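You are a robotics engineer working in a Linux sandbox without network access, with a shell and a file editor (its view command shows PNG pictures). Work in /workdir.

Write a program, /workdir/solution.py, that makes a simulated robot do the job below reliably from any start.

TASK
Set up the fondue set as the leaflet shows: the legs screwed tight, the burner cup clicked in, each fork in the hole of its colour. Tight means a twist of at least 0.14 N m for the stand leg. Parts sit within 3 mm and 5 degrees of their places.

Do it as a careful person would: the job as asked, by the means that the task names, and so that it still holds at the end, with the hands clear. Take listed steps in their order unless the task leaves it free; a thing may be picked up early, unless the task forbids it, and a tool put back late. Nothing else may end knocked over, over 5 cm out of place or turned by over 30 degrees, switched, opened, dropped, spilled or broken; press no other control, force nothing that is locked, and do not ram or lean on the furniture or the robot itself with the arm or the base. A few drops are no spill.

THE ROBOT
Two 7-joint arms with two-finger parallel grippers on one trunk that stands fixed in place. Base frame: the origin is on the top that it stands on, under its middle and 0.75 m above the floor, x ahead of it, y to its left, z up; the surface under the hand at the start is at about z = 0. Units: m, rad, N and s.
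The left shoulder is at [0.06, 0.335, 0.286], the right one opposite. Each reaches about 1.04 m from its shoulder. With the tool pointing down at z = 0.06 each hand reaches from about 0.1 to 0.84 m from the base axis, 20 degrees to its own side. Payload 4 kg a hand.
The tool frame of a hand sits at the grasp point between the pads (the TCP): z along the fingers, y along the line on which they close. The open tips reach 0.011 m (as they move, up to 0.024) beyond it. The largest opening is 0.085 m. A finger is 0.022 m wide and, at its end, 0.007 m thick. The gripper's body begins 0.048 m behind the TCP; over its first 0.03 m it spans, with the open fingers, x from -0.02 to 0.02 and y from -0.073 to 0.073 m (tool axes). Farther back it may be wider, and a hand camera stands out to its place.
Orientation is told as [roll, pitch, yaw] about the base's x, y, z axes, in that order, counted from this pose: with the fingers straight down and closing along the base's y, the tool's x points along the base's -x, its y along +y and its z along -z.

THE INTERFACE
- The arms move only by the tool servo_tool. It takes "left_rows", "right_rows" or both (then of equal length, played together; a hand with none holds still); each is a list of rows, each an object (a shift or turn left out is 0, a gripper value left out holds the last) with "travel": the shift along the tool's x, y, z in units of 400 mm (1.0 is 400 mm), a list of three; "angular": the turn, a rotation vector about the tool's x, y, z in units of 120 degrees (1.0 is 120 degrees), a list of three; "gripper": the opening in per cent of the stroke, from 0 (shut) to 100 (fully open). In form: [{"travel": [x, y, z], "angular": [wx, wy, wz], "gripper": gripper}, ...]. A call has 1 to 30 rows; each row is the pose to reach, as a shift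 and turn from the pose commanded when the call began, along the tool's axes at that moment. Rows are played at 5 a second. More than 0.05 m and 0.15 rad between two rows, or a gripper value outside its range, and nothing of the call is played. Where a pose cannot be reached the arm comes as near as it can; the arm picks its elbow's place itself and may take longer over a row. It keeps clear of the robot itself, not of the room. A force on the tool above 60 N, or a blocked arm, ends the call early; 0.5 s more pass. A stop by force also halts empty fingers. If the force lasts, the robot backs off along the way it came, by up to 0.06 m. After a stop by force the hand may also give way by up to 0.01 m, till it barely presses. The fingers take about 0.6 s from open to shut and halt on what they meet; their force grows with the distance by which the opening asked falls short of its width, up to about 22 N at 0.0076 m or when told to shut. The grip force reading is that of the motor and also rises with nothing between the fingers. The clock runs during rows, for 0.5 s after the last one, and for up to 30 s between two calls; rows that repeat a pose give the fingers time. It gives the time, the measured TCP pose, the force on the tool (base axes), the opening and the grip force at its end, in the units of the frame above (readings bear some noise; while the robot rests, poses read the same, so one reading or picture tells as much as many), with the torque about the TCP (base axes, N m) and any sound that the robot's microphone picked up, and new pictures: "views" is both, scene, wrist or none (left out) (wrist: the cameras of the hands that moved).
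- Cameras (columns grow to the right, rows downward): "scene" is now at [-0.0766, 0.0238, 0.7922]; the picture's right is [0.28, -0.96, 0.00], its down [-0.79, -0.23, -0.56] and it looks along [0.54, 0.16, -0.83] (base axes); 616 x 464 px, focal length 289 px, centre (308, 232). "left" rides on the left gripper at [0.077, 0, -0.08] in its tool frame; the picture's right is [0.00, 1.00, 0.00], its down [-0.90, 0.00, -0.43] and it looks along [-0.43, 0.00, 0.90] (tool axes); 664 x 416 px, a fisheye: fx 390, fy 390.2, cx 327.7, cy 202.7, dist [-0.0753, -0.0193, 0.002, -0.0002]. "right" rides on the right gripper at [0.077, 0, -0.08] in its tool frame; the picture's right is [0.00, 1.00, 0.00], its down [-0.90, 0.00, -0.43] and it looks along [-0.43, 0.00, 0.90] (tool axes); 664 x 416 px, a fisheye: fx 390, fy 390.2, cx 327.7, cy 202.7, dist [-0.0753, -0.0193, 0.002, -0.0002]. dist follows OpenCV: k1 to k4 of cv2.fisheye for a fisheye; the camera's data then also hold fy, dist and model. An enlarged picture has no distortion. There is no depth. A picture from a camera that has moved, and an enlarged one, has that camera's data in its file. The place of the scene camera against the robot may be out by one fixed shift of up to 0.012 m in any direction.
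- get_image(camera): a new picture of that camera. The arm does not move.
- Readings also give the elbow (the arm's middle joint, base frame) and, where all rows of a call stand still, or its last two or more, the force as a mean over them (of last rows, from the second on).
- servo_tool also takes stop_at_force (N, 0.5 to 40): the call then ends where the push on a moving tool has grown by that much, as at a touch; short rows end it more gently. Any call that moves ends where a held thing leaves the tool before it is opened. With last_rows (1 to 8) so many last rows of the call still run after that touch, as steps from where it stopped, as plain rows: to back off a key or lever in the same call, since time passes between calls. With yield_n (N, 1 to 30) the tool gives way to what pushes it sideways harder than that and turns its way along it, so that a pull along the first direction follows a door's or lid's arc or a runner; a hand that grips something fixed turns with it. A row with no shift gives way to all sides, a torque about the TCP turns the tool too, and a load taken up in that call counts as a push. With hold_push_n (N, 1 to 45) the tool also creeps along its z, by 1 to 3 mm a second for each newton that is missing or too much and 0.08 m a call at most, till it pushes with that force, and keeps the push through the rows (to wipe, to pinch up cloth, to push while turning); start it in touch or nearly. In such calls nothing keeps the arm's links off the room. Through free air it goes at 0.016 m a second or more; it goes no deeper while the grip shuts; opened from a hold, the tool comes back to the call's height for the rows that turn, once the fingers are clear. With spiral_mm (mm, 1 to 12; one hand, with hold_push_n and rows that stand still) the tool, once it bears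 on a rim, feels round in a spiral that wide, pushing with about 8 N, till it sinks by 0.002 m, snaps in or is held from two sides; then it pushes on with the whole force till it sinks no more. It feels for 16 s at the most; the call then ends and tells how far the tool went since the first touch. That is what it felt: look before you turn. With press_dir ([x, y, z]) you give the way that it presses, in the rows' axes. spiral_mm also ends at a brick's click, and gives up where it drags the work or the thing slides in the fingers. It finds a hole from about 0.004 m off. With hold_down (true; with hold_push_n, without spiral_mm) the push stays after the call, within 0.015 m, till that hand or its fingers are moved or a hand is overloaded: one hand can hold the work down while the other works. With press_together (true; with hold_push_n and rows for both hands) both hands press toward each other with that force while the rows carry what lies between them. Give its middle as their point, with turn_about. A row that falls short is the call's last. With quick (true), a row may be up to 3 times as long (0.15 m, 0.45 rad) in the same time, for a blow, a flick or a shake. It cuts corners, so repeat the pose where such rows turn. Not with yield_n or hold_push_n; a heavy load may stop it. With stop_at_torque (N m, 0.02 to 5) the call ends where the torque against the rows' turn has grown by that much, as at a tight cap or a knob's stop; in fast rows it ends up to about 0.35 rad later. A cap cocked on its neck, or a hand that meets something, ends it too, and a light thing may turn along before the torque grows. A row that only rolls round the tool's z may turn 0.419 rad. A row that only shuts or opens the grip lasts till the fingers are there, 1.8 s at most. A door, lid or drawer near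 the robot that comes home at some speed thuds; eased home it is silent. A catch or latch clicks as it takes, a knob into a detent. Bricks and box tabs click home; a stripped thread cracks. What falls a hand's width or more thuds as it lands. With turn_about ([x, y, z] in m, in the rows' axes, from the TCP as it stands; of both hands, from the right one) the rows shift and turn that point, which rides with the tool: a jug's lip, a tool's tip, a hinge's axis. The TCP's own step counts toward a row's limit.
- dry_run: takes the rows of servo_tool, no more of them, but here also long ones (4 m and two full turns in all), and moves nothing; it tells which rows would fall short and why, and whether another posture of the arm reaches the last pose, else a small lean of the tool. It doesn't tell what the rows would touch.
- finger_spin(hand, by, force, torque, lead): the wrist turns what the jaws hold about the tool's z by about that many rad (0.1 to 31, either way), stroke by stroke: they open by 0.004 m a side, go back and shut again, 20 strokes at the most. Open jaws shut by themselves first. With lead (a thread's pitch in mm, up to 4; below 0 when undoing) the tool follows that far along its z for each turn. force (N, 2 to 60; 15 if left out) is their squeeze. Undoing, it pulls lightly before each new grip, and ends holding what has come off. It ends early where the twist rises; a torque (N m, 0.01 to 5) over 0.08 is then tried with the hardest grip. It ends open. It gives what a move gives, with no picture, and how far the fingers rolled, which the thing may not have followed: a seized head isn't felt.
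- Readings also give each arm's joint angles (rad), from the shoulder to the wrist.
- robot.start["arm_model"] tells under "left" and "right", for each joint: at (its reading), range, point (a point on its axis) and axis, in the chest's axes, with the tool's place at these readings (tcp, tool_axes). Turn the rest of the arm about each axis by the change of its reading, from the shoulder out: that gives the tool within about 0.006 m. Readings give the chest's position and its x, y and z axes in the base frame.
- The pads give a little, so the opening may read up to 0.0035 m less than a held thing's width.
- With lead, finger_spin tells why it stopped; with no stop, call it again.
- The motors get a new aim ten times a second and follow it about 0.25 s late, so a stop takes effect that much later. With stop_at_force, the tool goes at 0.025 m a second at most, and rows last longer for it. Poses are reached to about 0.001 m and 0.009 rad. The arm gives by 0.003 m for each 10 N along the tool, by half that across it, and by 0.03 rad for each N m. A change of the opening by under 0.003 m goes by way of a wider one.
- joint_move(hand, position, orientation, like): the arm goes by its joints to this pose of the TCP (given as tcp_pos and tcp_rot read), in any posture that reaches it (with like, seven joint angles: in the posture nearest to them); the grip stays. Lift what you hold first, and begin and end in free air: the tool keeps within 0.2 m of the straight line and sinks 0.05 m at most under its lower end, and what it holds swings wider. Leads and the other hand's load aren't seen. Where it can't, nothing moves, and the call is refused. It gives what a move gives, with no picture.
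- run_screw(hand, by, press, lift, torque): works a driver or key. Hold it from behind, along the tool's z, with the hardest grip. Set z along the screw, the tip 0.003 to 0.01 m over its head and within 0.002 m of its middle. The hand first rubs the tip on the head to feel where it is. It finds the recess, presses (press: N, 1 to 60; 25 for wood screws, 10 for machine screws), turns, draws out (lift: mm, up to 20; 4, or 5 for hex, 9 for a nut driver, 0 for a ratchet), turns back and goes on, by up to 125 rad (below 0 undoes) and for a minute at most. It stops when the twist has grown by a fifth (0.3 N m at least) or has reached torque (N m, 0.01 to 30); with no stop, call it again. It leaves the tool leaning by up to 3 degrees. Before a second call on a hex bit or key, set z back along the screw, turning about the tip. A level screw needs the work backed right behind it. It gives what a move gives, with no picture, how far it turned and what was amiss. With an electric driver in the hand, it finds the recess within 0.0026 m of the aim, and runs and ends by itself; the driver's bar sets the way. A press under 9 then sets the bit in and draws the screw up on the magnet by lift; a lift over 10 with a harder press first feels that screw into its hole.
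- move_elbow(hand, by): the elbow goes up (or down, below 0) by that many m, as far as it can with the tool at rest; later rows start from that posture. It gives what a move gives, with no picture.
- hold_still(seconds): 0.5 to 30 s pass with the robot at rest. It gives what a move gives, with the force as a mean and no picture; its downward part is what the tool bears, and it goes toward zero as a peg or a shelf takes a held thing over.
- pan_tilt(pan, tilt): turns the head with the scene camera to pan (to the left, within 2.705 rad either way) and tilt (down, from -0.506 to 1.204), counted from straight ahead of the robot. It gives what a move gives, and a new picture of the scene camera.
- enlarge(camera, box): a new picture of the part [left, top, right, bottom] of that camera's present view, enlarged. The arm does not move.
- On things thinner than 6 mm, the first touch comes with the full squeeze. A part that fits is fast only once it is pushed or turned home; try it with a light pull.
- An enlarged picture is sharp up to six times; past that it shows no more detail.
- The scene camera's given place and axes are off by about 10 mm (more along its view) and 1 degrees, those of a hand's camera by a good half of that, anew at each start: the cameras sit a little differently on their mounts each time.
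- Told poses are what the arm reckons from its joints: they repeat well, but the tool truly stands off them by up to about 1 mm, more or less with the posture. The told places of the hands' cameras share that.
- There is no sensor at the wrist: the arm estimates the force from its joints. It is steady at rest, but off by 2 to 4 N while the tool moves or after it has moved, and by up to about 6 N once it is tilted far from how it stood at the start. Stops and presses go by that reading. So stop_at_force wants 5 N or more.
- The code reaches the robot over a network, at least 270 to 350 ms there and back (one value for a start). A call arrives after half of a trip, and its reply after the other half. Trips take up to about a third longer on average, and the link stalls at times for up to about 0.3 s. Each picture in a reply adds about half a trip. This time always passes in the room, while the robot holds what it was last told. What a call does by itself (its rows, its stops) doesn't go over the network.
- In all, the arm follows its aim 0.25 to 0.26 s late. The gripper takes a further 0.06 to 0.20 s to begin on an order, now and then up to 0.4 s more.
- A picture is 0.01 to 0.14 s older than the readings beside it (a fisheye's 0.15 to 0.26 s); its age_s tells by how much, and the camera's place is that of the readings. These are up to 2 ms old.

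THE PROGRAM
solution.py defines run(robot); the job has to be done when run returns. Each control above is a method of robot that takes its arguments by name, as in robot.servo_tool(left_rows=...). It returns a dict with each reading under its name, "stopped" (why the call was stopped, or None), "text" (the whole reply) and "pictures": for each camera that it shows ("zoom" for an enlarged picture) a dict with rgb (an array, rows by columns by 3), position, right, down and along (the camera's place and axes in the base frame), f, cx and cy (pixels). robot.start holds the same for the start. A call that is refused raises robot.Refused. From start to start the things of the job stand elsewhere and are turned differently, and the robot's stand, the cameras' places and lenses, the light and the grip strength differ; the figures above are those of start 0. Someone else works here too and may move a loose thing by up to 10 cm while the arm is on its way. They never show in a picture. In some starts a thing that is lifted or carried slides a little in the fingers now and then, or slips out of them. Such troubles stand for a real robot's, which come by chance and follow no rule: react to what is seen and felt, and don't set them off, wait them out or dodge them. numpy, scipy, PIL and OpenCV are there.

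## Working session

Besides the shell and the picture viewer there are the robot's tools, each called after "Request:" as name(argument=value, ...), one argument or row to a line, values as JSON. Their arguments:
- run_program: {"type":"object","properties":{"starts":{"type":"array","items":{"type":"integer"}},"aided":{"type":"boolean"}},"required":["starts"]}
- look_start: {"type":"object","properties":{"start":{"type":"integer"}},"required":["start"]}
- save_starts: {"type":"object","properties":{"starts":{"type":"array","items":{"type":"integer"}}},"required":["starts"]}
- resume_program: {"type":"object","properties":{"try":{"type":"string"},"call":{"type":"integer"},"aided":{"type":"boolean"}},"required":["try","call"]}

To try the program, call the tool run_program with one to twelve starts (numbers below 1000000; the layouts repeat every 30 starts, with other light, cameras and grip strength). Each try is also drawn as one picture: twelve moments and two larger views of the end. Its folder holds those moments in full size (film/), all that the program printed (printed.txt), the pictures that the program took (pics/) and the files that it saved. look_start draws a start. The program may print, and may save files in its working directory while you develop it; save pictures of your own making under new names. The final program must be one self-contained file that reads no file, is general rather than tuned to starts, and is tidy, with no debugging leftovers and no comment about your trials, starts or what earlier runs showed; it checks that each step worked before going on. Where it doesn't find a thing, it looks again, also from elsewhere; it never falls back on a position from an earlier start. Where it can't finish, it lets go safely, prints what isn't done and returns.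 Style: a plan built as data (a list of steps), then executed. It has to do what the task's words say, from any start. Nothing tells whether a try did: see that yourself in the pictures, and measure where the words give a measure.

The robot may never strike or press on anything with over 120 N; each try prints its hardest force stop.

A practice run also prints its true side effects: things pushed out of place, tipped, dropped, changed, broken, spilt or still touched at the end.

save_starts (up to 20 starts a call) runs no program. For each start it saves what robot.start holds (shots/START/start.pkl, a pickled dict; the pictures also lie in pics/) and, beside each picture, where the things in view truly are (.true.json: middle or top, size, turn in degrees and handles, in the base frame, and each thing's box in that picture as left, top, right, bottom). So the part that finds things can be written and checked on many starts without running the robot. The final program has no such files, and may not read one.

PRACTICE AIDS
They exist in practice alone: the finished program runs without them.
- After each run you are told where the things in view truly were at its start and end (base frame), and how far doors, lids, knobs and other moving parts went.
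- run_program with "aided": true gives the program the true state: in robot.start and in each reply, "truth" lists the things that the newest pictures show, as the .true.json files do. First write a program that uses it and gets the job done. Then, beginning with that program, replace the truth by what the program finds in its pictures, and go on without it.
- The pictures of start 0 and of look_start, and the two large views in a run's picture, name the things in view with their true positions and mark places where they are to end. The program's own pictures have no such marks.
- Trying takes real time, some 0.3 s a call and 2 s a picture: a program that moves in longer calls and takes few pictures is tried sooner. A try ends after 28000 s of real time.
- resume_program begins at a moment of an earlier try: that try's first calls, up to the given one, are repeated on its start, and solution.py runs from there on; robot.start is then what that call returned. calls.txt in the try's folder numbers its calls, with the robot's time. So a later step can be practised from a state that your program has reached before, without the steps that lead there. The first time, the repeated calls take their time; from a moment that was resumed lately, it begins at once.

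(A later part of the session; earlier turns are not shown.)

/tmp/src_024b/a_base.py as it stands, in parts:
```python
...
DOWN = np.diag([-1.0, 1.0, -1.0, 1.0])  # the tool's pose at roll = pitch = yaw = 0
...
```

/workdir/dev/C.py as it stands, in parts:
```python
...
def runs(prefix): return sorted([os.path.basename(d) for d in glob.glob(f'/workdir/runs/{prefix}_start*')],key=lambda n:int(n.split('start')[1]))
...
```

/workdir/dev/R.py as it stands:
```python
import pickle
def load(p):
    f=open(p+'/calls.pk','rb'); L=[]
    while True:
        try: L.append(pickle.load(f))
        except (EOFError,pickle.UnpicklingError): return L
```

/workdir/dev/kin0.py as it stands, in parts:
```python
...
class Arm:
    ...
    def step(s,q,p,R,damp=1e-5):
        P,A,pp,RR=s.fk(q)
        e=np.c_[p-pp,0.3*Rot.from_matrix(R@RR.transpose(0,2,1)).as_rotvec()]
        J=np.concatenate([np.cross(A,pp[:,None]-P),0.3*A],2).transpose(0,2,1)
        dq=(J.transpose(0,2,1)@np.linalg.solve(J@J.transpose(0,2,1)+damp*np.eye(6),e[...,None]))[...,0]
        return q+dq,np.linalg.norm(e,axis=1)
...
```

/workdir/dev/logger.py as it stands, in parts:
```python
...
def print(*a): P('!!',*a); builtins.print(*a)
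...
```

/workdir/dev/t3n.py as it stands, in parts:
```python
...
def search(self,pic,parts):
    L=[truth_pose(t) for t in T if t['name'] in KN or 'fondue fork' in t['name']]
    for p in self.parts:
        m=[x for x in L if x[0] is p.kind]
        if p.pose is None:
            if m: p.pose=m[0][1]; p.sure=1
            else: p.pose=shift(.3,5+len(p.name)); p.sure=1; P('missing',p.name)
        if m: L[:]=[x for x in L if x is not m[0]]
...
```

```bash
cd /workdir; for s in 0 4 11 12 13 14 15 16 17 18 19 25; do echo -n "$s: "; sed -n '/== look the set over/,$p' runs/024_start$s/out.txt | grep "sits" | awk '{printf "%s%s ", substr($3,1,1), ($NF)}' | cut -c1-200; done; grep -h "lower #" runs/024_*/out.txt | awk '{print $4}' | sort -n | awk '{a[NR]=$1} END{print a[1],a[int(NR*.1)],a[int(NR*.5)],a[int(NR*.8)],a[int(NR*.9)],a[NR],NR}'; for s in 0 4 11 12 13 14 15 16 17 18 19 25; do awk -v s=$s '/^==/{st=$4" "$5} /lower #/{if($4>2.5) printf "%s %s %s; ", s, st, $4}' runs/024_start$s/out.txt; done
```

```text
0: T1.00/71 T0.92/59 T0.96/57 T0.98/53 T1.00/53 T0.91/45 T0.93/40 
4: T1.00/80 T0.90/67 T0.91/68 T0.82/65 T0.72/61 T0.90/68 F0.32/21 T0.94/53 
11: T0.96/56 T0.91/53 F0.28/23 T0.89/57 T0.87/53 T0.96/48 T0.89/38 T0.90/68 
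12: T0.99/80 T0.92/62 T0.93/61 T0.85/61 T0.89/62 T0.73/48 T0.85/62 
13: T0.99/80 T0.70/53 T0.90/52 T0.92/53 T0.96/53 T0.91/53 T0.91/53 
14: T1.00/80 T0.85/67 T0.75/68 T0.77/62 T0.67/66 T0.86/64 F0.44/45 T0.89/53 
15: T1.00/68 T0.79/39 T0.74/46 T0.70/53 T0.92/53 F0.35/65 T0.95/59 T0.75/61 
16: T0.97/80 T0.93/60 T0.87/53 T0.91/55 T0.93/59 T0.83/58 T0.83/58 
17: T0.97/80 T0.82/67 T0.91/68 T0.91/65 T0.82/65 T0.89/65 F0.59/37 T1.00/53 
18: T0.97/71 T0.78/40 T0.91/44 T0.81/53 T0.96/53 F0.69/61 T0.93/57 T0.80/59 
19: T0.97/80 T0.96/28 T0.91/53 T0.94/53 T0.94/53 T1.00/53 T1.00/53 
25: T0.96/80 F0.36/24 T0.77/69 T0.84/57 T0.71/73 T0.82/68 T0.82/67 T0.74/39 
-2.3 -1.3 0.0 0.5 0.9 101.3 206
0 green fork 101.1; 4 purple fork 8.1; 12 red fork 100.8; 12 white fork 9.4; 13 red fork 100.4; 13 purple fork 13.5; 14 the second 7.8; 14 red fork 99.5; 14 red fork 13.4; 16 lid on 2.7; 17 red fork 100.9; 18 red fork 100.7; 18 yellow fork 100.8; 18 blue fork 100.7; 19 green fork 100.5; 25 red fork 101.3; 
```

```bash
cd /workdir/dev; cat > t_sp.py <<'E'
from C import *
np.set_printoptions(precision=1,suppress=True,linewidth=200)
for name in runs(sys.argv[1]):
    L=load('/workdir/runs/'+name); C={r[0]:r for r in L[1:]}
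    for n,r in C.items():
        if 'spiral_mm' in r[2]:
            h='left' if 'left_rows' in r[2] else 'right'
            p=[np.array(C[m][3][h+'_tcp_pos'])*1e3 for m in (n-2,n-1,n,n+1)]
            rot=C[n-1][3][h+'_tcp_rot']; ax=Rotation.from_euler('xyz',rot).as_matrix()@DOWN[:3,:3]
            print(name[9:],n,h[0],'z-axis',(ax[:,2]*10),'down',p[1]-p[0],'spiral',p[2]-p[1],'then',p[3]-p[2],'F',np.array(C[n-1][3][h+'_wrist_force']),[l[:150] for l in r[3]['text'].split('\n') if 'spiral' in l or 'felt' in l or 'touch' in l],round(r[3]['clock']-C[n-1][3]['clock'],1))
E
python3 t_sp.py 024
```

```text
0 544 r z-axis [-4.7  8.1 -3.5] down [-0.3  0.1 -7.7] spiral [  3.3  -0.2 -79.7] then [ -0.9   0.4 -22.5] F [-0.1 -1.2  2.1] ['the right tool went since the first touch: [0.0032, 0.0003, -0.0797]'] 11.5
12 481 r z-axis [-6.6  6.6 -3.5] down [-0.3  0.1 -7.9] spiral [  3.2   0.5 -79.8] then [ -1.4  -0.3 -22. ] F [-0.7  0.7  0.1] ['the right tool went since the first touch: [0.0031, 0.0005, -0.08]'] 11.4
13 546 r z-axis [-4.7  8.1 -3.5] down [ 0.1 -0.3 -9.2] spiral [ -0.3  -2.6 -79.9] then [  0.3   0.8 -21.8] F [ 1.9 -3.5  2.6] ['the right tool went since the first touch: [-0.0003, -0.0026, -0.0798]'] 10.9
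14 495 r z-axis [-6.9  7.  -1.8] down [-0.6  1.4 -9.6] spiral [  2.7  -3.7 -79.9] then [-0.5  1.2 -6.2] F [4.1 2.  4.7] ['the right tool went since the first touch: [0.0029, -0.0033, -0.0798]'] 12.5
17 462 r z-axis [-6.7  6.6 -3.3] down [ 0.1  0.1 -8. ] spiral [  2.   -2.6 -80.4] then [ -0.3   1.  -21.8] F [2.8 2.5 2.3] ['the right tool went since the first touch: [0.002, -0.0026, -0.0803]'] 16.4
18 555 r z-axis [-6.6  6.6 -3.5] down [ 0.3  0.  -8.3] spiral [  2.6  -1.1 -80.2] then [ -0.8   0.5 -21.8] F [ 2.5 -1.9  1. ] ['the right tool went since the first touch: [0.0025, -0.0009, -0.0799]'] 11.9
18 585 r z-axis [-6.6  6.6 -3.5] down [-0.1  0.1 -8.2] spiral [  3.   -1.3 -80.6] then [ -1.1   0.5 -21.4] F [ 1.8 -2.5 -0.4] ['the right tool went since the first touch: [0.0029, -0.0012, -0.0805]'] 11.6
18 651 r z-axis [-4.7  8.  -3.7] down [-0.1 -0.1 -8.1] spiral [  0.    0.5 -79.9] then [ -0.6  -0.4 -22.1] F [ 1.4 -1.7 -0.9] [] 12.8
19 534 r z-axis [-4.9  8.5 -1.8] down [ 0.1  0.1 -7.7] spiral [ -1.3  -0.1 -80.3] then [  0.6   0.3 -21.7] F [-0.8  2.5  0.4] ['the right tool went since the first touch: [-0.0015, 0.0003, -0.0801]'] 9.4
25 552 r z-axis [-6.7  6.6 -3.5] down [-0.1  0.1 -7.8] spiral [  3.6   1.1 -79.9] then [ -1.7  -0.6 -22.3] F [ 0.1 -0.4  1.5] ['the right tool went since the first touch: [0.0032, 0.0013, -0.0799]'] 12.2
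```

Request:
run_program(
  starts=[3,6,12,20,21,22,23,24,26,27,28,29],
  aided=true,
)

```text
start 3: the program ran to its end; ended at 1516 s after 675 calls; force stops 0; side effects: none; picture: runs/025_start3/film.png
truly, at the start (base frame, m): red fondue fork middle [0.448, -0.504, 0.022], turned -89.0 degrees; yellow fondue fork middle [0.446, -0.408, 0.022], turned -89.0 degrees; green fondue fork middle [0.449, -0.568, 0.022], turned -89.0 degrees; blue fondue fork middle [0.447, -0.472, 0.022], turned -89.0 degrees; white fondue fork middle [0.447, -0.44, 0.022], turned -89.0 degrees; purple fondue fork middle [0.448, -0.536, 0.022], turned -89.0 degrees; fuel tin middle [0.19, -0.364, 0.019], turned -53.0 degrees; burner damper middle [0.43, -0.709, 0.009], turned -1.0 degrees; pot ring middle [0.287, 0.062, 0.008], turned -85.0 degrees; fondue pot middle [0.456, 0.081, 0.031], turned 82.0 degrees; dip crock middle [0.208, 0.238, 0.029], turned 23.0 degrees; fondue lid middle [0.12, -0.528, 0.019], turned 34.0 degrees; stand leg middle [0.137, 0.001, 0.047], turned 54.0 degrees; stand leg middle [0.172, -0.127, 0.047], turned 77.0 degrees; stand leg middle [0.204, -0.231, 0.047], turned -90.0 degrees; burner cup middle [0.283, -0.427, 0.012], turned 39.0 degrees
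truly, at the end (base frame, m): red fondue fork middle [0.32, -0.318, 0.115], turned 31.0 degrees; yellow fondue fork middle [0.351, -0.318, 0.115], turned 13.0 degrees; green fondue fork middle [0.382, -0.319, 0.115], turned 29.0 degrees; blue fondue fork middle [0.414, -0.32, 0.115], turned 14.0 degrees; white fondue fork middle [0.444, -0.321, 0.115], turned 15.0 degrees; purple fondue fork middle [0.476, -0.321, 0.115], turned -17.0 degrees; fuel tin middle [0.402, -0.164, 0.041], turned -85.0 degrees; burner damper middle [0.402, -0.164, 0.062], turned 132.0 degrees; pot ring middle [0.42, -0.165, 0.106], turned -91.0 degrees; fondue pot middle [0.391, -0.134, 0.136], turned 109.0 degrees; dip crock middle [0.402, -0.165, 0.149], turned 19.0 degrees; fondue lid middle [0.402, -0.165, 0.191], turned 25.0 degrees; stand leg middle [0.477, -0.166, 0.065], turned 37.0 degrees; stand leg middle [0.366, -0.098, 0.065], turned 105.0 degrees; stand leg middle [0.363, -0.228, 0.065], turned -92.0 degrees; burner cup middle [0.402, -0.164, 0.03], turned 53.0 degrees
The fondue set is set up.

start 6: the program ran to its end; ended at 1464 s after 661 calls; force stops 0; side effects: none; picture: runs/025_start6/film.png
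truly, at the start (base frame, m): red fondue fork middle [0.405, -0.404, 0.022], turned -88.0 degrees; yellow fondue fork middle [0.402, -0.308, 0.022], turned -88.0 degrees; green fondue fork middle [0.407, -0.468, 0.022], turned -88.0 degrees; blue fondue fork middle [0.404, -0.372, 0.022], turned -88.0 degrees; white fondue fork middle [0.403, -0.34, 0.022], turned -88.0 degrees; purple fondue fork middle [0.406, -0.436, 0.022], turned -88.0 degrees; fuel tin middle [0.223, -0.296, 0.019], turned -96.0 degrees; burner damper middle [0.168, -0.455, 0.009], turned -146.0 degrees; pot ring middle [0.176, 0.13, 0.008], turned -175.0 degrees; fondue pot middle [0.424, 0.169, 0.031], turned 84.0 degrees; dip crock middle [0.249, 0.33, 0.029], turned 150.0 degrees; fondue lid middle [0.438, -0.615, 0.019], turned 142.0 degrees; stand leg middle [0.2, -0.118, 0.047], turned 172.0 degrees; stand leg middle [0.254, -0.097, 0.047], turned -115.0 degrees; stand leg middle [0.228, -0.043, 0.047], turned -3.0 degrees; burner cup middle [0.186, -0.213, 0.012], turned -158.0 degrees
truly, at the end (base frame, m): red fondue fork middle [0.317, -0.214, 0.115], turned 44.0 degrees; yellow fondue fork middle [0.349, -0.213, 0.115], turned 32.0 degrees; green fondue fork middle [0.379, -0.214, 0.115], turned 31.0 degrees; blue fondue fork middle [0.411, -0.214, 0.115], turned 31.0 degrees; white fondue fork middle [0.441, -0.214, 0.115], turned 35.0 degrees; purple fondue fork middle [0.472, -0.214, 0.115], turned 14.0 degrees; fuel tin middle [0.395, -0.058, 0.041], turned -96.0 degrees; burner damper middle [0.394, -0.059, 0.062], turned 168.0 degrees; pot ring middle [0.386, -0.074, 0.106], turned 150.0 degrees; fondue pot middle [0.384, -0.029, 0.136], turned 110.0 degrees; dip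 crock middle [0.395, -0.059, 0.149], turned 164.0 degrees; fondue lid middle [0.396, -0.059, 0.191], turned 143.0 degrees; stand leg middle [0.47, -0.059, 0.065], turned -169.0 degrees; stand leg middle [0.358, -0.124, 0.065], turned -130.0 degrees; stand leg middle [0.358, 0.006, 0.065], turned 27.0 degrees; burner cup middle [0.395, -0.059, 0.03], turned -122.0 degrees
Setback (click the burner cup in): the left hand fell short by 0.018 m: stopped in row 9 (left hand): the held thing left the tool; the commanded pose is now the measured one.
The fondue set is set up.

start 12: the program ran to its end; ended at 1439 s after 642 calls; force stops 0; side effects: none; picture: runs/025_start12/film.png
truly, at the start (base frame, m): red fondue fork middle [0.402, -0.381, 0.022], turned -90.0 degrees; yellow fondue fork middle [0.402, -0.285, 0.022], turned -90.0 degrees; green fondue fork middle [0.402, -0.445, 0.022], turned -90.0 degrees; blue fondue fork middle [0.402, -0.349, 0.022], turned -90.0 degrees; white fondue fork middle [0.402, -0.317, 0.022], turned -90.0 degrees; purple fondue fork middle [0.402, -0.413, 0.022], turned -90.0 degrees; fuel tin middle [0.072, -0.219, 0.019], turned -116.0 degrees; burner damper middle [0.551, -0.532, 0.009], turned -173.0 degrees; pot ring middle [0.223, 0.159, 0.008], turned 61.0 degrees; fondue pot middle [0.472, 0.172, 0.031], turned 90.0 degrees; dip crock middle [0.39, 0.401, 0.029], turned -163.0 degrees; fondue lid middle [0.263, -0.565, 0.019], turned -160.0 degrees; stand leg middle [0.214, 0.305, 0.047], turned -42.0 degrees; stand leg middle [0.273, -0.326, 0.047], turned -77.0 degrees; stand leg middle [0.227, -0.121, 0.047], turned 179.0 degrees; burner cup middle [0.231, -0.211, 0.012], turned -177.0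 degrees
truly, at the end (base frame, m): red fondue fork middle [0.317, -0.213, 0.115], turned 46.0 degrees; yellow fondue fork middle [0.348, -0.214, 0.115], turned 13.0 degrees; green fondue fork middle [0.379, -0.214, 0.115], turned 31.0 degrees; blue fondue fork middle [0.411, -0.214, 0.115], turned 29.0 degrees; white fondue fork middle [0.441, -0.213, 0.115], turned 12.0 degrees; purple fondue fork middle [0.473, -0.213, 0.115], turned 17.0 degrees; burner damper middle [0.394, -0.058, 0.062], turned -83.0 degrees; pot ring middle [0.386, -0.043, 0.106], turned 30.0 degrees; fondue pot middle [0.385, -0.029, 0.136], turned 109.0 degrees; dip crock middle [0.395, -0.059, 0.149], turned 77.0 degrees; fondue lid middle [0.395, -0.058, 0.191], turned -100.0 degrees; stand leg middle [0.47, -0.059, 0.065], turned -117.0 degrees; stand leg middle [0.357, 0.006, 0.065], turned -92.0 degrees; stand leg middle [0.357, -0.124, 0.065], turned 179.0 degrees; burner cup middle [0.395, -0.059, 0.03], turned 168.0 degrees
The fondue set is set up.

start 20: the program ran to its end; ended at 1609 s after 751 calls; force stops 0; side effects: none; picture: runs/025_start20/film.png
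truly, at the start (base frame, m): red fondue fork middle [0.331, -0.388, 0.022], turned -97.0 degrees; yellow fondue fork middle [0.343, -0.293, 0.022], turned -97.0 degrees; green fondue fork middle [0.322, -0.452, 0.022], turned -97.0 degrees; blue fondue fork middle [0.335, -0.356, 0.022], turned -97.0 degrees; white fondue fork middle [0.339, -0.325, 0.022], turned -97.0 degrees; purple fondue fork middle [0.327, -0.42, 0.022], turned -97.0 degrees; fuel tin middle [0.18, -0.36, 0.019], turned -123.0 degrees; burner damper middle [0.033, -0.2, 0.009], turned 69.0 degrees; pot ring middle [0.278, 0.25, 0.008], turned -81.0 degrees; fondue pot middle [0.489, 0.365, 0.031], turned 102.0 degrees; dip crock middle [0.223, 0.431, 0.029], turned -79.0 degrees; fondue lid middle [0.14, -0.486, 0.019], turned -11.0 degrees; stand leg middle [0.131, -0.101, 0.047], turned 117.0 degrees; stand leg middle [0.138, 0.193, 0.047], turned -120.0 degrees; stand leg middle [0.143, 0.296, 0.047], turned 34.0 degrees; burner cup middle [0.096, 0.04, 0.012], turned -92.0 degrees
truly, at the end (base frame, m): red fondue fork middle [0.271, -0.173, 0.115], turned 46.0 degrees; yellow fondue fork middle [0.303, -0.172, 0.115], turned 47.0 degrees; green fondue fork middle [0.332, -0.173, 0.115], turned 32.0 degrees; blue fondue fork middle [0.363, -0.172, 0.115], turned 32.0 degrees; white fondue fork middle [0.394, -0.171, 0.115], turned 30.0 degrees; purple fondue fork middle [0.425, -0.17, 0.115], turned 17.0 degrees; fuel tin middle [0.346, -0.016, 0.041], turned -153.0 degrees; pot ring middle [0.365, -0.016, 0.106], turned -89.0 degrees; fondue pot middle [0.336, 0.014, 0.136], turned 110.0 degrees; dip crock middle [0.347, -0.016, 0.149], turned -78.0 degrees; fondue lid middle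 [0.347, -0.016, 0.191], turned -161.0 degrees; stand leg middle [0.31, -0.082, 0.065], turned 133.0 degrees; stand leg middle [0.421, -0.016, 0.065], turned 165.0 degrees; stand leg middle [0.308, 0.048, 0.065], turned 19.0 degrees; burner cup middle [0.346, -0.017, 0.03], turned -166.0 degrees
Setback (tighten the second leg): the right hand fell short by 0.006 m: no stop.
Setback (tighten the third leg): the right hand fell short by 0.004 m: no stop.
Setback (tighten the third leg): the right hand fell short by 0.004 m: no stop.
The fondue set is set up.

start 21: the program ran to its end; ended at 1455 s after 659 calls; force stops 0; side effects: none; picture: runs/025_start21/film.png
truly, at the start (base frame, m): red fondue fork middle [0.426, -0.391, 0.022], turned -90.0 degrees; yellow fondue fork middle [0.426, -0.295, 0.022], turned -90.0 degrees; green fondue fork middle [0.426, -0.455, 0.022], turned -90.0 degrees; blue fondue fork middle [0.426, -0.359, 0.022], turned -90.0 degrees; white fondue fork middle [0.426, -0.327, 0.022], turned -90.0 degrees; purple fondue fork middle [0.426, -0.423, 0.022], turned -90.0 degrees; fuel tin middle [0.283, -0.347, 0.019], turned -76.0 degrees; burner damper middle [0.492, -0.531, 0.009], turned 171.0 degrees; pot ring middle [0.308, 0.172, 0.008], turned 105.0 degrees; fondue pot middle [0.534, 0.26, 0.031], turned 83.0 degrees; dip crock middle [0.306, 0.379, 0.029], turned -122.0 degrees; fondue lid middle [0.161, -0.479, 0.019], turned -51.0 degrees; stand leg middle [0.232, -0.284, 0.047], turned -163.0 degrees; stand leg middle [0.078, 0.024, 0.047], turned 84.0 degrees; stand leg middle [0.061, 0.15, 0.047], turned 65.0 degrees; burner cup middle [0.179, -0.057, 0.012], turned -85.0 degrees
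truly, at the end (base frame, m): red fondue fork middle [0.323, -0.218, 0.115], turned 46.0 degrees; yellow fondue fork middle [0.355, -0.218, 0.115], turned 28.0 degrees; green fondue fork middle [0.385, -0.219, 0.115], turned 31.0 degrees; blue fondue fork middle [0.417, -0.219, 0.115], turned 29.0 degrees; white fondue fork middle [0.447, -0.218, 0.115], turned 12.0 degrees; purple fondue fork middle [0.479, -0.217, 0.115], turned 14.0 degrees; fuel tin middle [0.401, -0.062, 0.041], turned -29.0 degrees; burner damper middle [0.402, -0.062, 0.062], turned -69.0 degrees; pot ring middle [0.391, -0.078, 0.106], turned 150.0 degrees; fondue pot middle [0.39, -0.033, 0.136], turned 111.0 degrees; dip crock middle [0.401, -0.064, 0.149], turned 119.0 degrees; fondue lid middle [0.401, -0.063, 0.191], turned -82.0 degrees; stand leg middle [0.364, -0.128, 0.065], turned -163.0 degrees; stand leg middle [0.363, 0.002, 0.065], turned 25.0 degrees; stand leg middle [0.476, -0.063, 0.065], turned -40.0 degrees; burner cup middle [0.401, -0.063, 0.03], turned -41.0 degrees
The fondue set is set up.

start 22: the program ran to its end; ended at 1562 s after 674 calls; force stops 0; side effects: none; picture: runs/025_start22/film.png
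truly, at the start (base frame, m): red fondue fork middle [0.419, -0.18, 0.022], turned -91.0 degrees; yellow fondue fork middle [0.421, -0.084, 0.022], turned -91.0 degrees; green fondue fork middle [0.417, -0.244, 0.022], turned -91.0 degrees; blue fondue fork middle [0.419, -0.148, 0.022], turned -91.0 degrees; white fondue fork middle [0.42, -0.116, 0.022], turned -91.0 degrees; purple fondue fork middle [0.418, -0.212, 0.022], turned -91.0 degrees; fuel tin middle [0.234, -0.071, 0.019], turned -142.0 degrees; burner damper middle [0.185, -0.257, 0.009], turned -33.0 degrees; pot ring middle [0.297, 0.358, 0.008], turned -60.0 degrees; fondue pot middle [0.474, 0.373, 0.031], turned 90.0 degrees; dip crock middle [0.299, 0.55, 0.029], turned 80.0 degrees; fondue lid middle [0.503, -0.368, 0.019], turned -31.0 degrees; stand leg middle [0.217, 0.198, 0.047], turned -49.0 degrees; stand leg middle [0.07, 0.09, 0.047], turned 154.0 degrees; stand leg middle [0.253, 0.127, 0.047], turned 177.0 degrees; burner cup middle [0.144, -0.148, 0.012], turned -126.0 degrees
truly, at the end (base frame, m): red fondue fork middle [0.32, -0.017, 0.115], turned 28.0 degrees; yellow fondue fork middle [0.351, -0.017, 0.115], turned 14.0 degrees; green fondue fork middle [0.383, -0.017, 0.115], turned 28.0 degrees; blue fondue fork middle [0.413, -0.018, 0.115], turned 29.0 degrees; white fondue fork middle [0.444, -0.018, 0.115], turned 13.0 degrees; purple fondue fork middle [0.474, -0.018, 0.115], turned 14.0 degrees; fuel tin middle [0.398, 0.138, 0.041], turned -127.0 degrees; burner damper middle [0.398, 0.138, 0.062], turned -19.0 degrees; pot ring middle [0.417, 0.137, 0.106], turned -90.0 degrees; fondue pot middle [0.39, 0.168, 0.136], turned 106.0 degrees; dip crock middle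 [0.399, 0.138, 0.149], turned 80.0 degrees; fondue lid middle [0.399, 0.138, 0.191], turned 89.0 degrees; stand leg middle [0.474, 0.137, 0.065], turned -94.0 degrees; stand leg middle [0.362, 0.203, 0.065], turned 79.0 degrees; stand leg middle [0.361, 0.073, 0.065], turned 161.0 degrees; burner cup middle [0.399, 0.138, 0.03], turned -66.0 degrees
The fondue set is set up.

start 23: the program ran to its end; ended at 1563 s after 709 calls; force stops 0; side effects: none; picture: runs/025_start23/film.png
truly, at the start (base frame, m): red fondue fork middle [0.418, -0.291, 0.022], turned -85.0 degrees; yellow fondue fork middle [0.41, -0.195, 0.022], turned -85.0 degrees; green fondue fork middle [0.424, -0.355, 0.022], turned -85.0 degrees; blue fondue fork middle [0.415, -0.259, 0.022], turned -85.0 degrees; white fondue fork middle [0.413, -0.227, 0.022], turned -85.0 degrees; purple fondue fork middle [0.421, -0.323, 0.022], turned -85.0 degrees; fuel tin middle [0.181, -0.239, 0.019], turned -151.0 degrees; burner damper middle [0.275, -0.264, 0.009], turned 175.0 degrees; pot ring middle [0.298, 0.284, 0.008], turned -95.0 degrees; fondue pot middle [0.461, 0.309, 0.031], turned 93.0 degrees; dip crock middle [0.132, 0.455, 0.029], turned 82.0 degrees; fondue lid middle [0.217, -0.427, 0.019], turned 81.0 degrees; stand leg middle [0.18, 0.182, 0.047], turned -165.0 degrees; stand leg middle [0.242, 0.098, 0.047], turned -19.0 degrees; stand leg middle [0.173, -0.057, 0.047], turned 37.0 degrees; burner cup middle [0.08, -0.123, 0.012], turned -132.0 degrees
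truly, at the end (base frame, m): red fondue fork middle [0.313, -0.116, 0.115], turned 31.0 degrees; yellow fondue fork middle [0.344, -0.116, 0.115], turned 12.0 degrees; green fondue fork middle [0.375, -0.115, 0.115], turned 33.0 degrees; blue fondue fork middle [0.406, -0.114, 0.115], turned 32.0 degrees; white fondue fork middle [0.436, -0.114, 0.115], turned 13.0 degrees; purple fondue fork middle [0.467, -0.113, 0.115], turned 17.0 degrees; fuel tin middle [0.387, 0.04, 0.041], turned -136.0 degrees; burner damper middle [0.387, 0.04, 0.062], turned -109.0 degrees; pot ring middle [0.406, 0.04, 0.106], turned -89.0 degrees; fondue pot middle [0.377, 0.07, 0.136], turned 111.0 degrees; dip crock middle [0.389, 0.04, 0.149], turned 129.0 degrees; fondue lid middle [0.389, 0.04, 0.191], turned 68.0 degrees; stand leg middle [0.462, 0.042, 0.065], turned 136.0 degrees; stand leg middle [0.351, -0.025, 0.065], turned -48.0 degrees; stand leg middle [0.349, 0.105, 0.065], turned 83.0 degrees; burner cup middle [0.387, 0.04, 0.03], turned -72.0 degrees
Setback (tighten the second leg): the right hand fell short by 0.004 m: no stop.
Setback (tighten the third leg): the left hand fell short by 0.010 m: no stop.
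The fondue set is set up.

start 24: the program ran to its end; ended at 1549 s after 708 calls; force stops 0; side effects: none; picture: runs/025_start24/film.png
truly, at the start (base frame, m): red fondue fork middle [0.398, -0.232, 0.022], turned -126.0 degrees; yellow fondue fork middle [0.455, -0.154, 0.022], turned -126.0 degrees; green fondue fork middle [0.361, -0.283, 0.022], turned -126.0 degrees; blue fondue fork middle [0.417, -0.206, 0.022], turned -126.0 degrees; white fondue fork middle [0.436, -0.18, 0.022], turned -126.0 degrees; purple fondue fork middle [0.379, -0.258, 0.022], turned -126.0 degrees; fuel tin middle [0.169, 0.016, 0.019], turned 51.0 degrees; burner damper middle [0.191, -0.125, 0.009], turned 66.0 degrees; pot ring middle [0.365, 0.368, 0.008], turned -90.0 degrees; fondue pot middle [0.542, 0.503, 0.031], turned 67.0 degrees; dip crock middle [0.244, 0.548, 0.029], turned -39.0 degrees; fondue lid middle [0.331, -0.434, 0.019], turned -90.0 degrees; stand leg middle [0.197, 0.099, 0.047], turned -66.0 degrees; stand leg middle [0.071, 0.208, 0.047], turned -92.0 degrees; stand leg middle [0.173, 0.311, 0.047], turned -101.0 degrees; burner cup middle [0.086, -0.218, 0.012], turned -173.0 degrees
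truly, at the end (base frame, m): red fondue fork middle [0.315, -0.007, 0.115], turned 45.0 degrees; yellow fondue fork middle [0.345, -0.006, 0.115], turned 46.0 degrees; green fondue fork middle [0.376, -0.006, 0.115], turned 7.0 degrees; blue fondue fork middle [0.408, -0.006, 0.115], turned 18.0 degrees; white fondue fork middle [0.439, -0.006, 0.115], turned 29.0 degrees; purple fondue fork middle [0.47, -0.005, 0.115], turned 17.0 degrees; fuel tin middle [0.391, 0.15, 0.041], turned 126.0 degrees; burner damper middle [0.392, 0.15, 0.062], turned 81.0 degrees; pot ring middle [0.41, 0.15, 0.106], turned -90.0 degrees; fondue pot middle [0.38, 0.18, 0.136], turned 110.0 degrees; dip crock middle [0.391, 0.149, 0.149], turned -39.0 degrees; fondue lid middle [0.391, 0.149, 0.191], turned 45.0 degrees; stand leg middle [0.354, 0.084, 0.065], turned -96.0 degrees; stand leg middle [0.466, 0.149, 0.065], turned -137.0 degrees; stand leg middle [0.353, 0.214, 0.065], turned -116.0 degrees; burner cup middle [0.391, 0.149, 0.03], turned 172.0 degrees
Setback (tighten the second leg): the right hand fell short by 0.009 m: no stop.
Setback (tighten the third leg): the left hand fell short by 0.005 m: no stop.
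The fondue set is set up.

start 26: the program ran to its end; ended at 1555 s after 711 calls; force stops 0; side effects: none; picture: runs/025_start26/film.png
truly, at the start (base frame, m): red fondue fork middle [0.383, -0.276, 0.022], turned -91.0 degrees; yellow fondue fork middle [0.385, -0.18, 0.022], turned -91.0 degrees; green fondue fork middle [0.382, -0.34, 0.022], turned -91.0 degrees; blue fondue fork middle [0.384, -0.244, 0.022], turned -91.0 degrees; white fondue fork middle [0.385, -0.212, 0.022], turned -91.0 degrees; purple fondue fork middle [0.383, -0.308, 0.022], turned -91.0 degrees; fuel tin middle [0.094, -0.111, 0.019], turned 180.0 degrees; burner damper middle [0.192, -0.241, 0.009], turned -168.0 degrees; pot ring middle [0.2, 0.312, 0.008], turned 176.0 degrees; fondue pot middle [0.379, 0.341, 0.031], turned 98.0 degrees; dip crock middle [0.129, 0.535, 0.029], turned -46.0 degrees; fondue lid middle [0.335, -0.454, 0.019], turned 57.0 degrees; stand leg middle [0.12, 0.155, 0.047], turned 48.0 degrees; stand leg middle [0.182, -0.075, 0.047], turned -36.0 degrees; stand leg middle [0.247, -0.161, 0.047], turned -98.0 degrees; burner cup middle [0.101, -0.226, 0.012], turned 47.0 degrees
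truly, at the end (base frame, m): red fondue fork middle [0.274, -0.059, 0.115], turned 32.0 degrees; yellow fondue fork middle [0.305, -0.058, 0.115], turned 29.0 degrees; green fondue fork middle [0.337, -0.059, 0.115], turned 31.0 degrees; blue fondue fork middle [0.367, -0.059, 0.115], turned 32.0 degrees; white fondue fork middle [0.398, -0.058, 0.115], turned 15.0 degrees; purple fondue fork middle [0.43, -0.058, 0.115], turned 17.0 degrees; fuel tin middle [0.35, 0.097, 0.041], turned -119.0 degrees; burner damper middle [0.35, 0.096, 0.062], turned -168.0 degrees; pot ring middle [0.341, 0.082, 0.106], turned 150.0 degrees; fondue pot middle [0.339, 0.127, 0.136], turned 110.0 degrees; dip crock middle [0.35, 0.097, 0.149], turned -46.0 degrees; fondue lid middle [0.35, 0.097, 0.191], turned -153.0 degrees; stand leg middle [0.312, 0.162, 0.065], turned 18.0 degrees; stand leg middle [0.425, 0.097, 0.065], turned -21.0 degrees; stand leg middle [0.313, 0.032, 0.065], turned -53.0 degrees; burner cup middle [0.35, 0.097, 0.03], turned 47.0 degrees
Setback (tighten the second leg): the right hand fell short by 0.005 m: no stop.
The fondue set is set up.

start 27: the program ran to its end; ended at 1458 s after 656 calls; force stops 0; side effects: none; picture: runs/025_start27/film.png
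truly, at the start (base frame, m): red fondue fork middle [0.403, -0.286, 0.022], turned -89.0 degrees; yellow fondue fork middle [0.401, -0.19, 0.022], turned -89.0 degrees; green fondue fork middle [0.405, -0.35, 0.022], turned -89.0 degrees; blue fondue fork middle [0.402, -0.254, 0.022], turned -89.0 degrees; white fondue fork middle [0.402, -0.222, 0.022], turned -89.0 degrees; purple fondue fork middle [0.404, -0.318, 0.022], turned -89.0 degrees; fuel tin middle [0.265, -0.262, 0.019], turned -116.0 degrees; burner damper middle [0.101, -0.138, 0.009], turned -134.0 degrees; pot ring middle [0.316, 0.243, 0.008], turned 4.0 degrees; fondue pot middle [0.507, 0.368, 0.031], turned 107.0 degrees; dip crock middle [0.305, 0.46, 0.029], turned -91.0 degrees; fondue lid middle [0.442, -0.472, 0.019], turned -161.0 degrees; stand leg middle [0.204, 0.165, 0.047], turned -160.0 degrees; stand leg middle [0.161, 0.244, 0.047], turned -158.0 degrees; stand leg middle [0.123, -0.031, 0.047], turned 148.0 degrees; burner cup middle [0.157, -0.272, 0.012], turned -56.0 degrees
truly, at the end (base frame, m): red fondue fork middle [0.317, -0.115, 0.115], turned 31.0 degrees; yellow fondue fork middle [0.349, -0.116, 0.115], turned 13.0 degrees; green fondue fork middle [0.38, -0.116, 0.115], turned 31.0 degrees; blue fondue fork middle [0.41, -0.116, 0.115], turned 30.0 degrees; white fondue fork middle [0.442, -0.115, 0.115], turned 31.0 degrees; purple fondue fork middle [0.473, -0.115, 0.115], turned 16.0 degrees; fuel tin middle [0.395, 0.039, 0.041], turned -71.0 degrees; burner damper middle [0.395, 0.039, 0.062], turned -59.0 degrees; pot ring middle [0.387, 0.055, 0.106], turned 30.0 degrees; fondue pot middle [0.385, 0.07, 0.136], turned 110.0 degrees; dip crock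 middle [0.396, 0.039, 0.149], turned 134.0 degrees; fondue lid middle [0.395, 0.039, 0.191], turned -161.0 degrees; stand leg middle [0.358, -0.026, 0.065], turned 155.0 degrees; stand leg middle [0.358, 0.104, 0.065], turned -159.0 degrees; stand leg middle [0.471, 0.039, 0.065], turned 148.0 degrees; burner cup middle [0.396, 0.039, 0.03], turned -57.0 degrees
The fondue set is set up.

start 28: the program ran to its end; ended at 1532 s after 685 calls; force stops 0; side effects: none; picture: runs/025_start28/film.png
truly, at the start (base frame, m): red fondue fork middle [0.396, -0.288, 0.022], turned -93.0 degrees; yellow fondue fork middle [0.402, -0.192, 0.022], turned -93.0 degrees; green fondue fork middle [0.392, -0.352, 0.022], turned -93.0 degrees; blue fondue fork middle [0.398, -0.256, 0.022], turned -93.0 degrees; white fondue fork middle [0.4, -0.224, 0.022], turned -93.0 degrees; purple fondue fork middle [0.394, -0.32, 0.022], turned -93.0 degrees; fuel tin middle [0.15, -0.287, 0.019], turned -4.0 degrees; burner damper middle [0.226, -0.199, 0.009], turned 20.0 degrees; pot ring middle [0.238, 0.271, 0.008], turned 163.0 degrees; fondue pot middle [0.455, 0.315, 0.031], turned 97.0 degrees; dip crock middle [0.292, 0.491, 0.029], turned -7.0 degrees; fondue lid middle [0.485, -0.495, 0.019], turned 62.0 degrees; stand leg middle [0.249, -0.048, 0.047], turned -121.0 degrees; stand leg middle [0.19, 0.125, 0.047], turned -57.0 degrees; stand leg middle [0.078, -0.136, 0.047], turned 3.0 degrees; burner cup middle [0.162, -0.03, 0.012], turned -6.0 degrees
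truly, at the end (base frame, m): red fondue fork middle [0.315, -0.116, 0.115], turned 29.0 degrees; yellow fondue fork middle [0.346, -0.116, 0.115], turned 28.0 degrees; green fondue fork middle [0.377, -0.115, 0.115], turned 31.0 degrees; blue fondue fork middle [0.409, -0.116, 0.115], turned 30.0 degrees; white fondue fork middle [0.439, -0.116, 0.115], turned 31.0 degrees; purple fondue fork middle [0.47, -0.116, 0.115], turned 14.0 degrees; fuel tin middle [0.393, 0.04, 0.041], turned -19.0 degrees; burner damper middle [0.393, 0.04, 0.062], turned 34.0 degrees; pot ring middle [0.384, 0.024, 0.106], turned 150.0 degrees; fondue pot middle [0.383, 0.07, 0.136], turned 109.0 degrees; dip crock middle [0.393, 0.04, 0.149], turned -144.0 degrees; fondue lid middle [0.394, 0.04, 0.191], turned 77.0 degrees; stand leg middle [0.355, -0.025, 0.065], turned -121.0 degrees; stand leg middle [0.468, 0.039, 0.065], turned -102.0 degrees; stand leg middle [0.356, 0.105, 0.065], turned 93.0 degrees; burner cup middle [0.393, 0.04, 0.03], turned 24.0 degrees
Setback (tighten the second leg): the right hand fell short by 0.004 m: no stop.
The fondue set is set up.

start 29: the program ran to its end; ended at 1656 s after 681 calls; force stops 0; side effects: none; picture: runs/025_start29/film.png
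truly, at the start (base frame, m): red fondue fork middle [0.375, -0.168, 0.022], turned -95.0 degrees; yellow fondue fork middle [0.383, -0.072, 0.022], turned -95.0 degrees; green fondue fork middle [0.369, -0.232, 0.022], turned -95.0 degrees; blue fondue fork middle [0.377, -0.136, 0.022], turned -95.0 degrees; white fondue fork middle [0.38, -0.104, 0.022], turned -95.0 degrees; purple fondue fork middle [0.372, -0.2, 0.022], turned -95.0 degrees; fuel tin middle [0.136, -0.134, 0.019], turned 16.0 degrees; burner damper middle [0.217, -0.124, 0.009], turned -26.0 degrees; pot ring middle [0.14, 0.521, 0.008], turned 49.0 degrees; fondue pot middle [0.405, 0.433, 0.031], turned 69.0 degrees; dip crock middle [0.352, 0.641, 0.029], turned 160.0 degrees; fondue lid middle [0.197, -0.309, 0.019], turned 12.0 degrees; stand leg middle [0.132, 0.246, 0.047], turned 112.0 degrees; stand leg middle [0.082, 0.164, 0.047], turned -158.0 degrees; stand leg middle [0.198, 0.008, 0.047], turned 174.0 degrees; burner cup middle [0.32, -0.376, 0.012], turned -72.0 degrees
truly, at the end (base frame, m): red fondue fork middle [0.267, 0.033, 0.115], turned 30.0 degrees; yellow fondue fork middle [0.297, 0.034, 0.115], turned 28.0 degrees; green fondue fork middle [0.328, 0.033, 0.115], turned 28.0 degrees; blue fondue fork middle [0.359, 0.032, 0.115], turned 28.0 degrees; white fondue fork middle [0.39, 0.032, 0.115], turned 29.0 degrees; purple fondue fork middle [0.421, 0.032, 0.115], turned 13.0 degrees; fuel tin middle [0.346, 0.188, 0.041], turned 121.0 degrees; burner damper middle [0.347, 0.189, 0.062], turned 49.0 degrees; pot ring middle [0.337, 0.204, 0.106], turned 29.0 degrees; fondue pot middle [0.336, 0.219, 0.136], turned 109.0 degrees; dip crock middle [0.346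, 0.188, 0.149], turned 160.0 degrees; fondue lid middle [0.346, 0.188, 0.191], turned 11.0 degrees; stand leg middle [0.309, 0.254, 0.065], turned 81.0 degrees; stand leg middle [0.307, 0.124, 0.065], turned 172.0 degrees; stand leg middle [0.421, 0.187, 0.065], turned -96.0 degrees; burner cup middle [0.346, 0.188, 0.03], turned 17.0 degrees
The fondue set is set up.
```

```bash
cd /workdir/dev; cat > t_legs.py <<'E'
import sys,re,glob,numpy as np
for d in sorted(glob.glob(f'/workdir/runs/{sys.argv[1]}_start*'),key=lambda n:int(n.split('start')[1])):
    L=open(d+'/out.txt').read().split('\n'); print(d.split('/')[-1]); step=''; prev=[]; line=''
    for l in L:
        if l.startswith('=='): step=l[3:].split(' #')[0]
        if 'leg' not in step: continue
        w=l.split()
        if w[:1]==['confirm'] and step.startswith('put'):
            if line: print(line)
            m=re.search(r'leg (\S+) z69',l); line='  on %s:'%(m and m.group(1))
        if step.startswith('tight'):
            if w[:1]==['cheapest_grasp']: line+=' '+w[2][0].upper()
            if w[:1]==['nip']: line+=' [%s %s %s]'%(w[2][0],' '.join(x.split('/')[0][1:] for x in w[3:9]),w[10])
            if w[:1]==['!!']: line+=' SETBACK'
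            if w[:1]==['track_board']: v=re.findall(r'-?\d+\.\d',l.split('[')[1].split(']')[0]); line+=' b(%s,%s,%s)'%(v[0],v[1],v[5])
    print(line)
E
python3 t_legs.py 025 | cut -c1-260
```

```text
025_start3
  on -90.0: R b(-0.2,0.0,0.0) [T 5.6 5.6 6.0 5.2 3.9 9.6 -90.0] [T 5.2 5.6 6.0 4.8 3.9 9.6 -90.0] b(2.5,-1.4,-0.0)
  on 38.0: R b(0.0,0.4,-0.2) [T 4.8 3.9 4.8 5.6 6.0 9.6 38.0] [T 5.6 4.8 4.4 5.6 6.0 9.6 38.0] b(-0.3,-0.4,0.1)
  on 106.0: L b(-0.5,0.1,0.0) [T 3.9 4.4 5.6 6.0 5.6 9.6 106.0] [T 4.8 3.9 5.2 6.0 5.6 9.6 105.0] b(0.8,-1.7,-1.0) b(1.3,-0.6,0.5) b(2.7,-0.6,-0.9)
025_start6
  on -130.0: L b(0.5,-0.3,-0.2) [T 6.0 5.6 4.8 4.4 5.6 0.4 -131.0] [T 6.0 5.6 4.8 4.4 5.6 9.2 -131.0] b(-0.2,0.2,0.0)
  on -169.0: L b(-0.2,0.5,0.1) [T 4.4 4.8 5.6 6.0 5.2 9.6 -169.0] [T 4.4 4.8 5.6 6.0 5.2 9.6 -169.0] b(0.1,0.4,-0.1)
  on 27.0: L b(-0.7,-0.1,0.1) [T 4.8 4.0 5.2 6.0 5.6 9.2 27.0] [T 5.2 4.0 5.2 6.0 5.6 9.2 27.0] b(-0.1,-0.3,0.0)
025_start12
  on 179.0: L b(0.1,0.1,-0.0) [T 5.8 5.2 4.1 4.1 5.2 9.1 179.0] [T 5.5 5.8 5.5 4.5 4.8 9.1 179.0] b(0.4,-0.1,0.0)
  on -117.0: R b(0.1,0.4,-0.1) [T 4.8 5.2 5.8 5.5 4.8 9.4 -114.0] [T 4.5 4.5 5.5 5.8 5.2 0.1 -117.0] b(0.1,0.3,0.0)
  on -92.0: L b(0.0,0.2,0.0) [T 5.5 4.5 4.1 4.8 5.5 9.4 -92.0] [T 5.8 5.5 4.5 4.8 5.5 9.4 -92.0] b(-1.2,1.2,0.1)
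025_start20
  on 132.0: R b(0.7,-0.2,-0.2) [T 5.5 6.0 6.0 4.8 3.9 9.6 132.0] [T 4.8 5.5 6.0 5.3 3.9 9.6 132.0] b(0.2,0.7,-0.2) b(4.6,-4.3,0.8)
  on 164.0: R b(-0.3,0.6,-0.1) [F 5.5 5.5 6.0 5.3 3.9 0.0 164.0] SETBACK R b(-0.6,-1.1,-0.2) [T 3.9 5.3 6.0 5.5 4.8 0.0 164.0] [T 3.9 5.3 6.0 6.0 5.3 0.0 164.0] b(-0.6,-0.0,0.1)
  on 19.0: R b(-0.1,-0.0,-0.0) [T 5.3 3.9 3.9 5.3 6.0 0.5 19.0] SETBACK R b(-0.4,-0.3,0.1) [T 6.0 5.3 3.9 5.3 6.0 0.0 19.0] SETBACK b(-1.1,-1.2,0.5) R b(-1.0,0.6,0.2) [T 5.3 3.9 5.3 6.0 6.0 9.6 19.0] [T 5.5 4.4 4.8 6.0 6.0 9.6 19.0] b(-0.3,-0.0,-0.0)
025_start21
  on -164.0: L b(-0.6,0.1,-0.0) [T 5.5 4.5 4.8 5.5 5.9 9.9 -163.0] [T 5.5 4.5 4.8 5.5 5.9 9.9 -163.0] b(3.5,-1.5,0.1) b(2.5,-1.9,-0.1)
  on -40.0: R b(-0.4,0.6,-0.0) [T 5.9 5.2 4.5 5.5 5.9 9.9 -40.0] [T 5.9 4.8 4.5 5.5 5.9 9.9 -40.0] b(-0.3,0.1,0.0)
  on 24.0: R b(0.4,0.7,-0.2) [T 4.5 4.5 5.5 5.9 5.5 9.5 25.0] [T 4.8 4.5 5.5 5.9 5.2 9.5 25.0] b(0.1,0.2,-0.0)
025_start22
  on 161.0: L b(-1.0,-0.1,-0.0) [T 4.1 4.1 5.2 6.0 6.0 9.5 161.0] [T 5.2 4.1 5.2 6.0 5.5 9.5 161.0] b(2.5,0.3,0.1)
  on -94.0: R b(-0.2,-0.5,-0.0) [T 5.2 5.5 6.0 5.5 4.4 9.5 -92.0] [T 4.4 4.9 5.5 6.0 5.2 9.5 -94.0] b(-0.3,0.5,0.1)
  on 79.0: R b(0.1,0.1,0.0) [T 5.5 6.0 5.2 4.1 4.1 9.5 79.0] [T 4.9 5.5 6.0 5.5 4.4 9.5 79.0] b(-0.1,0.3,-0.2)
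025_start23
  on -49.0: R b(-0.3,-0.4,0.0) [T 5.1 6.1 5.7 4.8 4.1 9.6 -49.0] [T 4.8 5.7 6.1 5.1 4.4 9.6 -49.0] b(-1.4,-1.3,-0.1)
  on 136.0: R b(-0.2,-0.2,-0.1) [T 6.1 5.7 4.4 4.1 5.1 9.3 135.0] SETBACK R b(-0.8,-0.3,-0.1) [T 5.7 6.1 5.1 4.1 5.1 9.3 135.0] [T 5.7 6.1 5.1 4.1 5.1 9.3 135.0] b(-0.3,-0.3,-0.0)
  on 82.0: L b(0.3,0.6,-0.3) [T 4.8 5.1 6.1 5.7 4.8 9.9 82.0] SETBACK L b(-5.2,3.3,0.7) [T 4.1 5.1 6.1 5.7 4.8 9.9 83.0] [T 4.1 5.1 6.1 5.7 4.8 9.9 83.0] b(-0.4,-0.1,0.9)
025_start24
  on -96.0: L b(-1.1,-0.3,-0.1) [T 4.4 5.2 6.0 5.6 4.4 0.0 -96.0] [T 4.0 5.2 6.0 5.6 4.8 0.0 -96.0] b(0.5,-0.0,-0.0)
  on -138.0: R b(-0.0,-0.1,-0.2) [T 4.4 4.8 5.6 6.0 5.2 9.6 -138.0] SETBACK R b(0.6,-0.4,-0.1) [T 4.4 4.8 5.6 6.0 5.2 9.6 -138.0] [T 4.4 4.8 5.6 6.0 5.2 9.6 -137.0] b(-1.1,4.3,0.5)
  on -116.0: L b(0.1,0.3,-0.2) [T 4.8 5.6 6.0 5.6 4.4 9.2 -116.0] SETBACK L b(-2.8,4.7,0.2) [T 4.4 5.6 6.0 5.6 4.4 9.2 -116.0] [T 4.4 5.6 6.0 5.6 4.4 9.6 -116.0] b(-0.1,0.0,-0.3)
025_start26
  on -53.0: L b(-0.8,-0.0,-0.0) [T 5.5 5.5 6.0 5.3 3.9 9.6 -54.0] [T 4.8 5.5 5.5 5.3 3.9 9.6 -54.0] b(7.5,-4.0,-1.0)
  on -22.0: R b(0.1,-0.5,0.1) [T 5.5 4.4 4.8 5.5 6.0 9.6 -22.0] [T 5.5 4.4 4.8 5.5 6.0 9.6 -21.0] SETBACK R b(-2.1,7.3,1.1) [T 5.5 4.4 4.8 6.0 6.0 9.6 -21.0] [T 5.5 4.4 4.8 6.0 6.0 9.6 -21.0] b(0.6,-0.2,0.9) b(-0.3,5.1,-0.5)
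  on 18.0: L b(-0.3,0.2,0.0) [T 5.5 6.0 5.5 4.8 4.4 0.0 18.0] [T 5.3 6.0 5.5 4.8 4.4 0.0 18.0] b(0.6,-0.1,0.1)
025_start27
  on 155.0: R b(0.7,0.5,0.1) [T 4.4 3.9 5.2 6.0 5.6 9.7 155.0] [T 5.2 3.9 5.2 6.0 5.6 9.7 155.0] b(-0.1,-0.2,-0.1)
  on 148.0: R b(-0.4,-0.5,-0.2) [T 5.6 4.4 3.9 5.6 6.0 9.3 148.0] [T 6.0 5.2 3.9 5.6 6.0 9.3 148.0] b(-0.2,0.1,0.1)
  on -158.0: R b(0.3,-0.7,0.3) [T 6.0 5.2 3.9 4.8 5.6 9.7 -159.0] [T 6.0 5.6 4.4 4.8 5.6 9.7 -159.0] b(0.2,0.2,0.1)
025_start28
  on -120.0: L b(-0.3,0.2,0.1) [T 5.5 4.3 4.0 4.9 5.5 0.5 -121.0] [T 6.1 5.5 4.3 4.9 5.5 9.3 -121.0] b(-0.0,-0.1,-0.0)
  on -102.0: R b(0.4,0.4,-0.2) [F 5.5 5.5 6.1 5.5 4.3 9.3 -102.0] [T 4.3 5.5 6.1 5.5 4.3 9.6 -102.0] SETBACK R b(-1.7,-2.0,-0.3) [T 4.3 5.5 6.1 5.5 4.3 9.3 -102.0] [T 4.3 5.5 6.1 5.5 4.3 9.3 -102.0] b(-0.0,0.9,0.1)
  on 92.0: L b(-0.6,0.2,0.1) [T 6.1 6.1 4.9 4.0 4.9 9.9 93.0] [T 5.2 6.1 5.5 4.9 4.3 9.9 93.0] b(0.6,-0.2,0.2)
025_start29
  on 172.0: L b(-1.6,-0.0,0.1) [T 5.2 5.6 6.0 5.2 3.9 9.9 172.0] [T 3.9 5.2 6.0 5.6 4.8 9.9 172.0] b(0.5,0.5,-0.2)
  on -96.0: R b(0.2,1.2,-0.1) [T 5.6 3.9 3.9 5.2 6.0 9.3 -96.0] [T 6.0 5.2 3.9 5.2 6.0 9.3 -96.0] b(-0.1,-0.8,0.0)
  on 81.0: L b(-0.6,-0.0,0.2) [T 6.0 5.6 4.4 3.9 5.2 9.3 82.0] [T 5.6 6.0 5.6 4.4 4.8 9.3 81.0] b(0.6,-0.3,0.3) b(2.2,-1.2,-1.1)
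```

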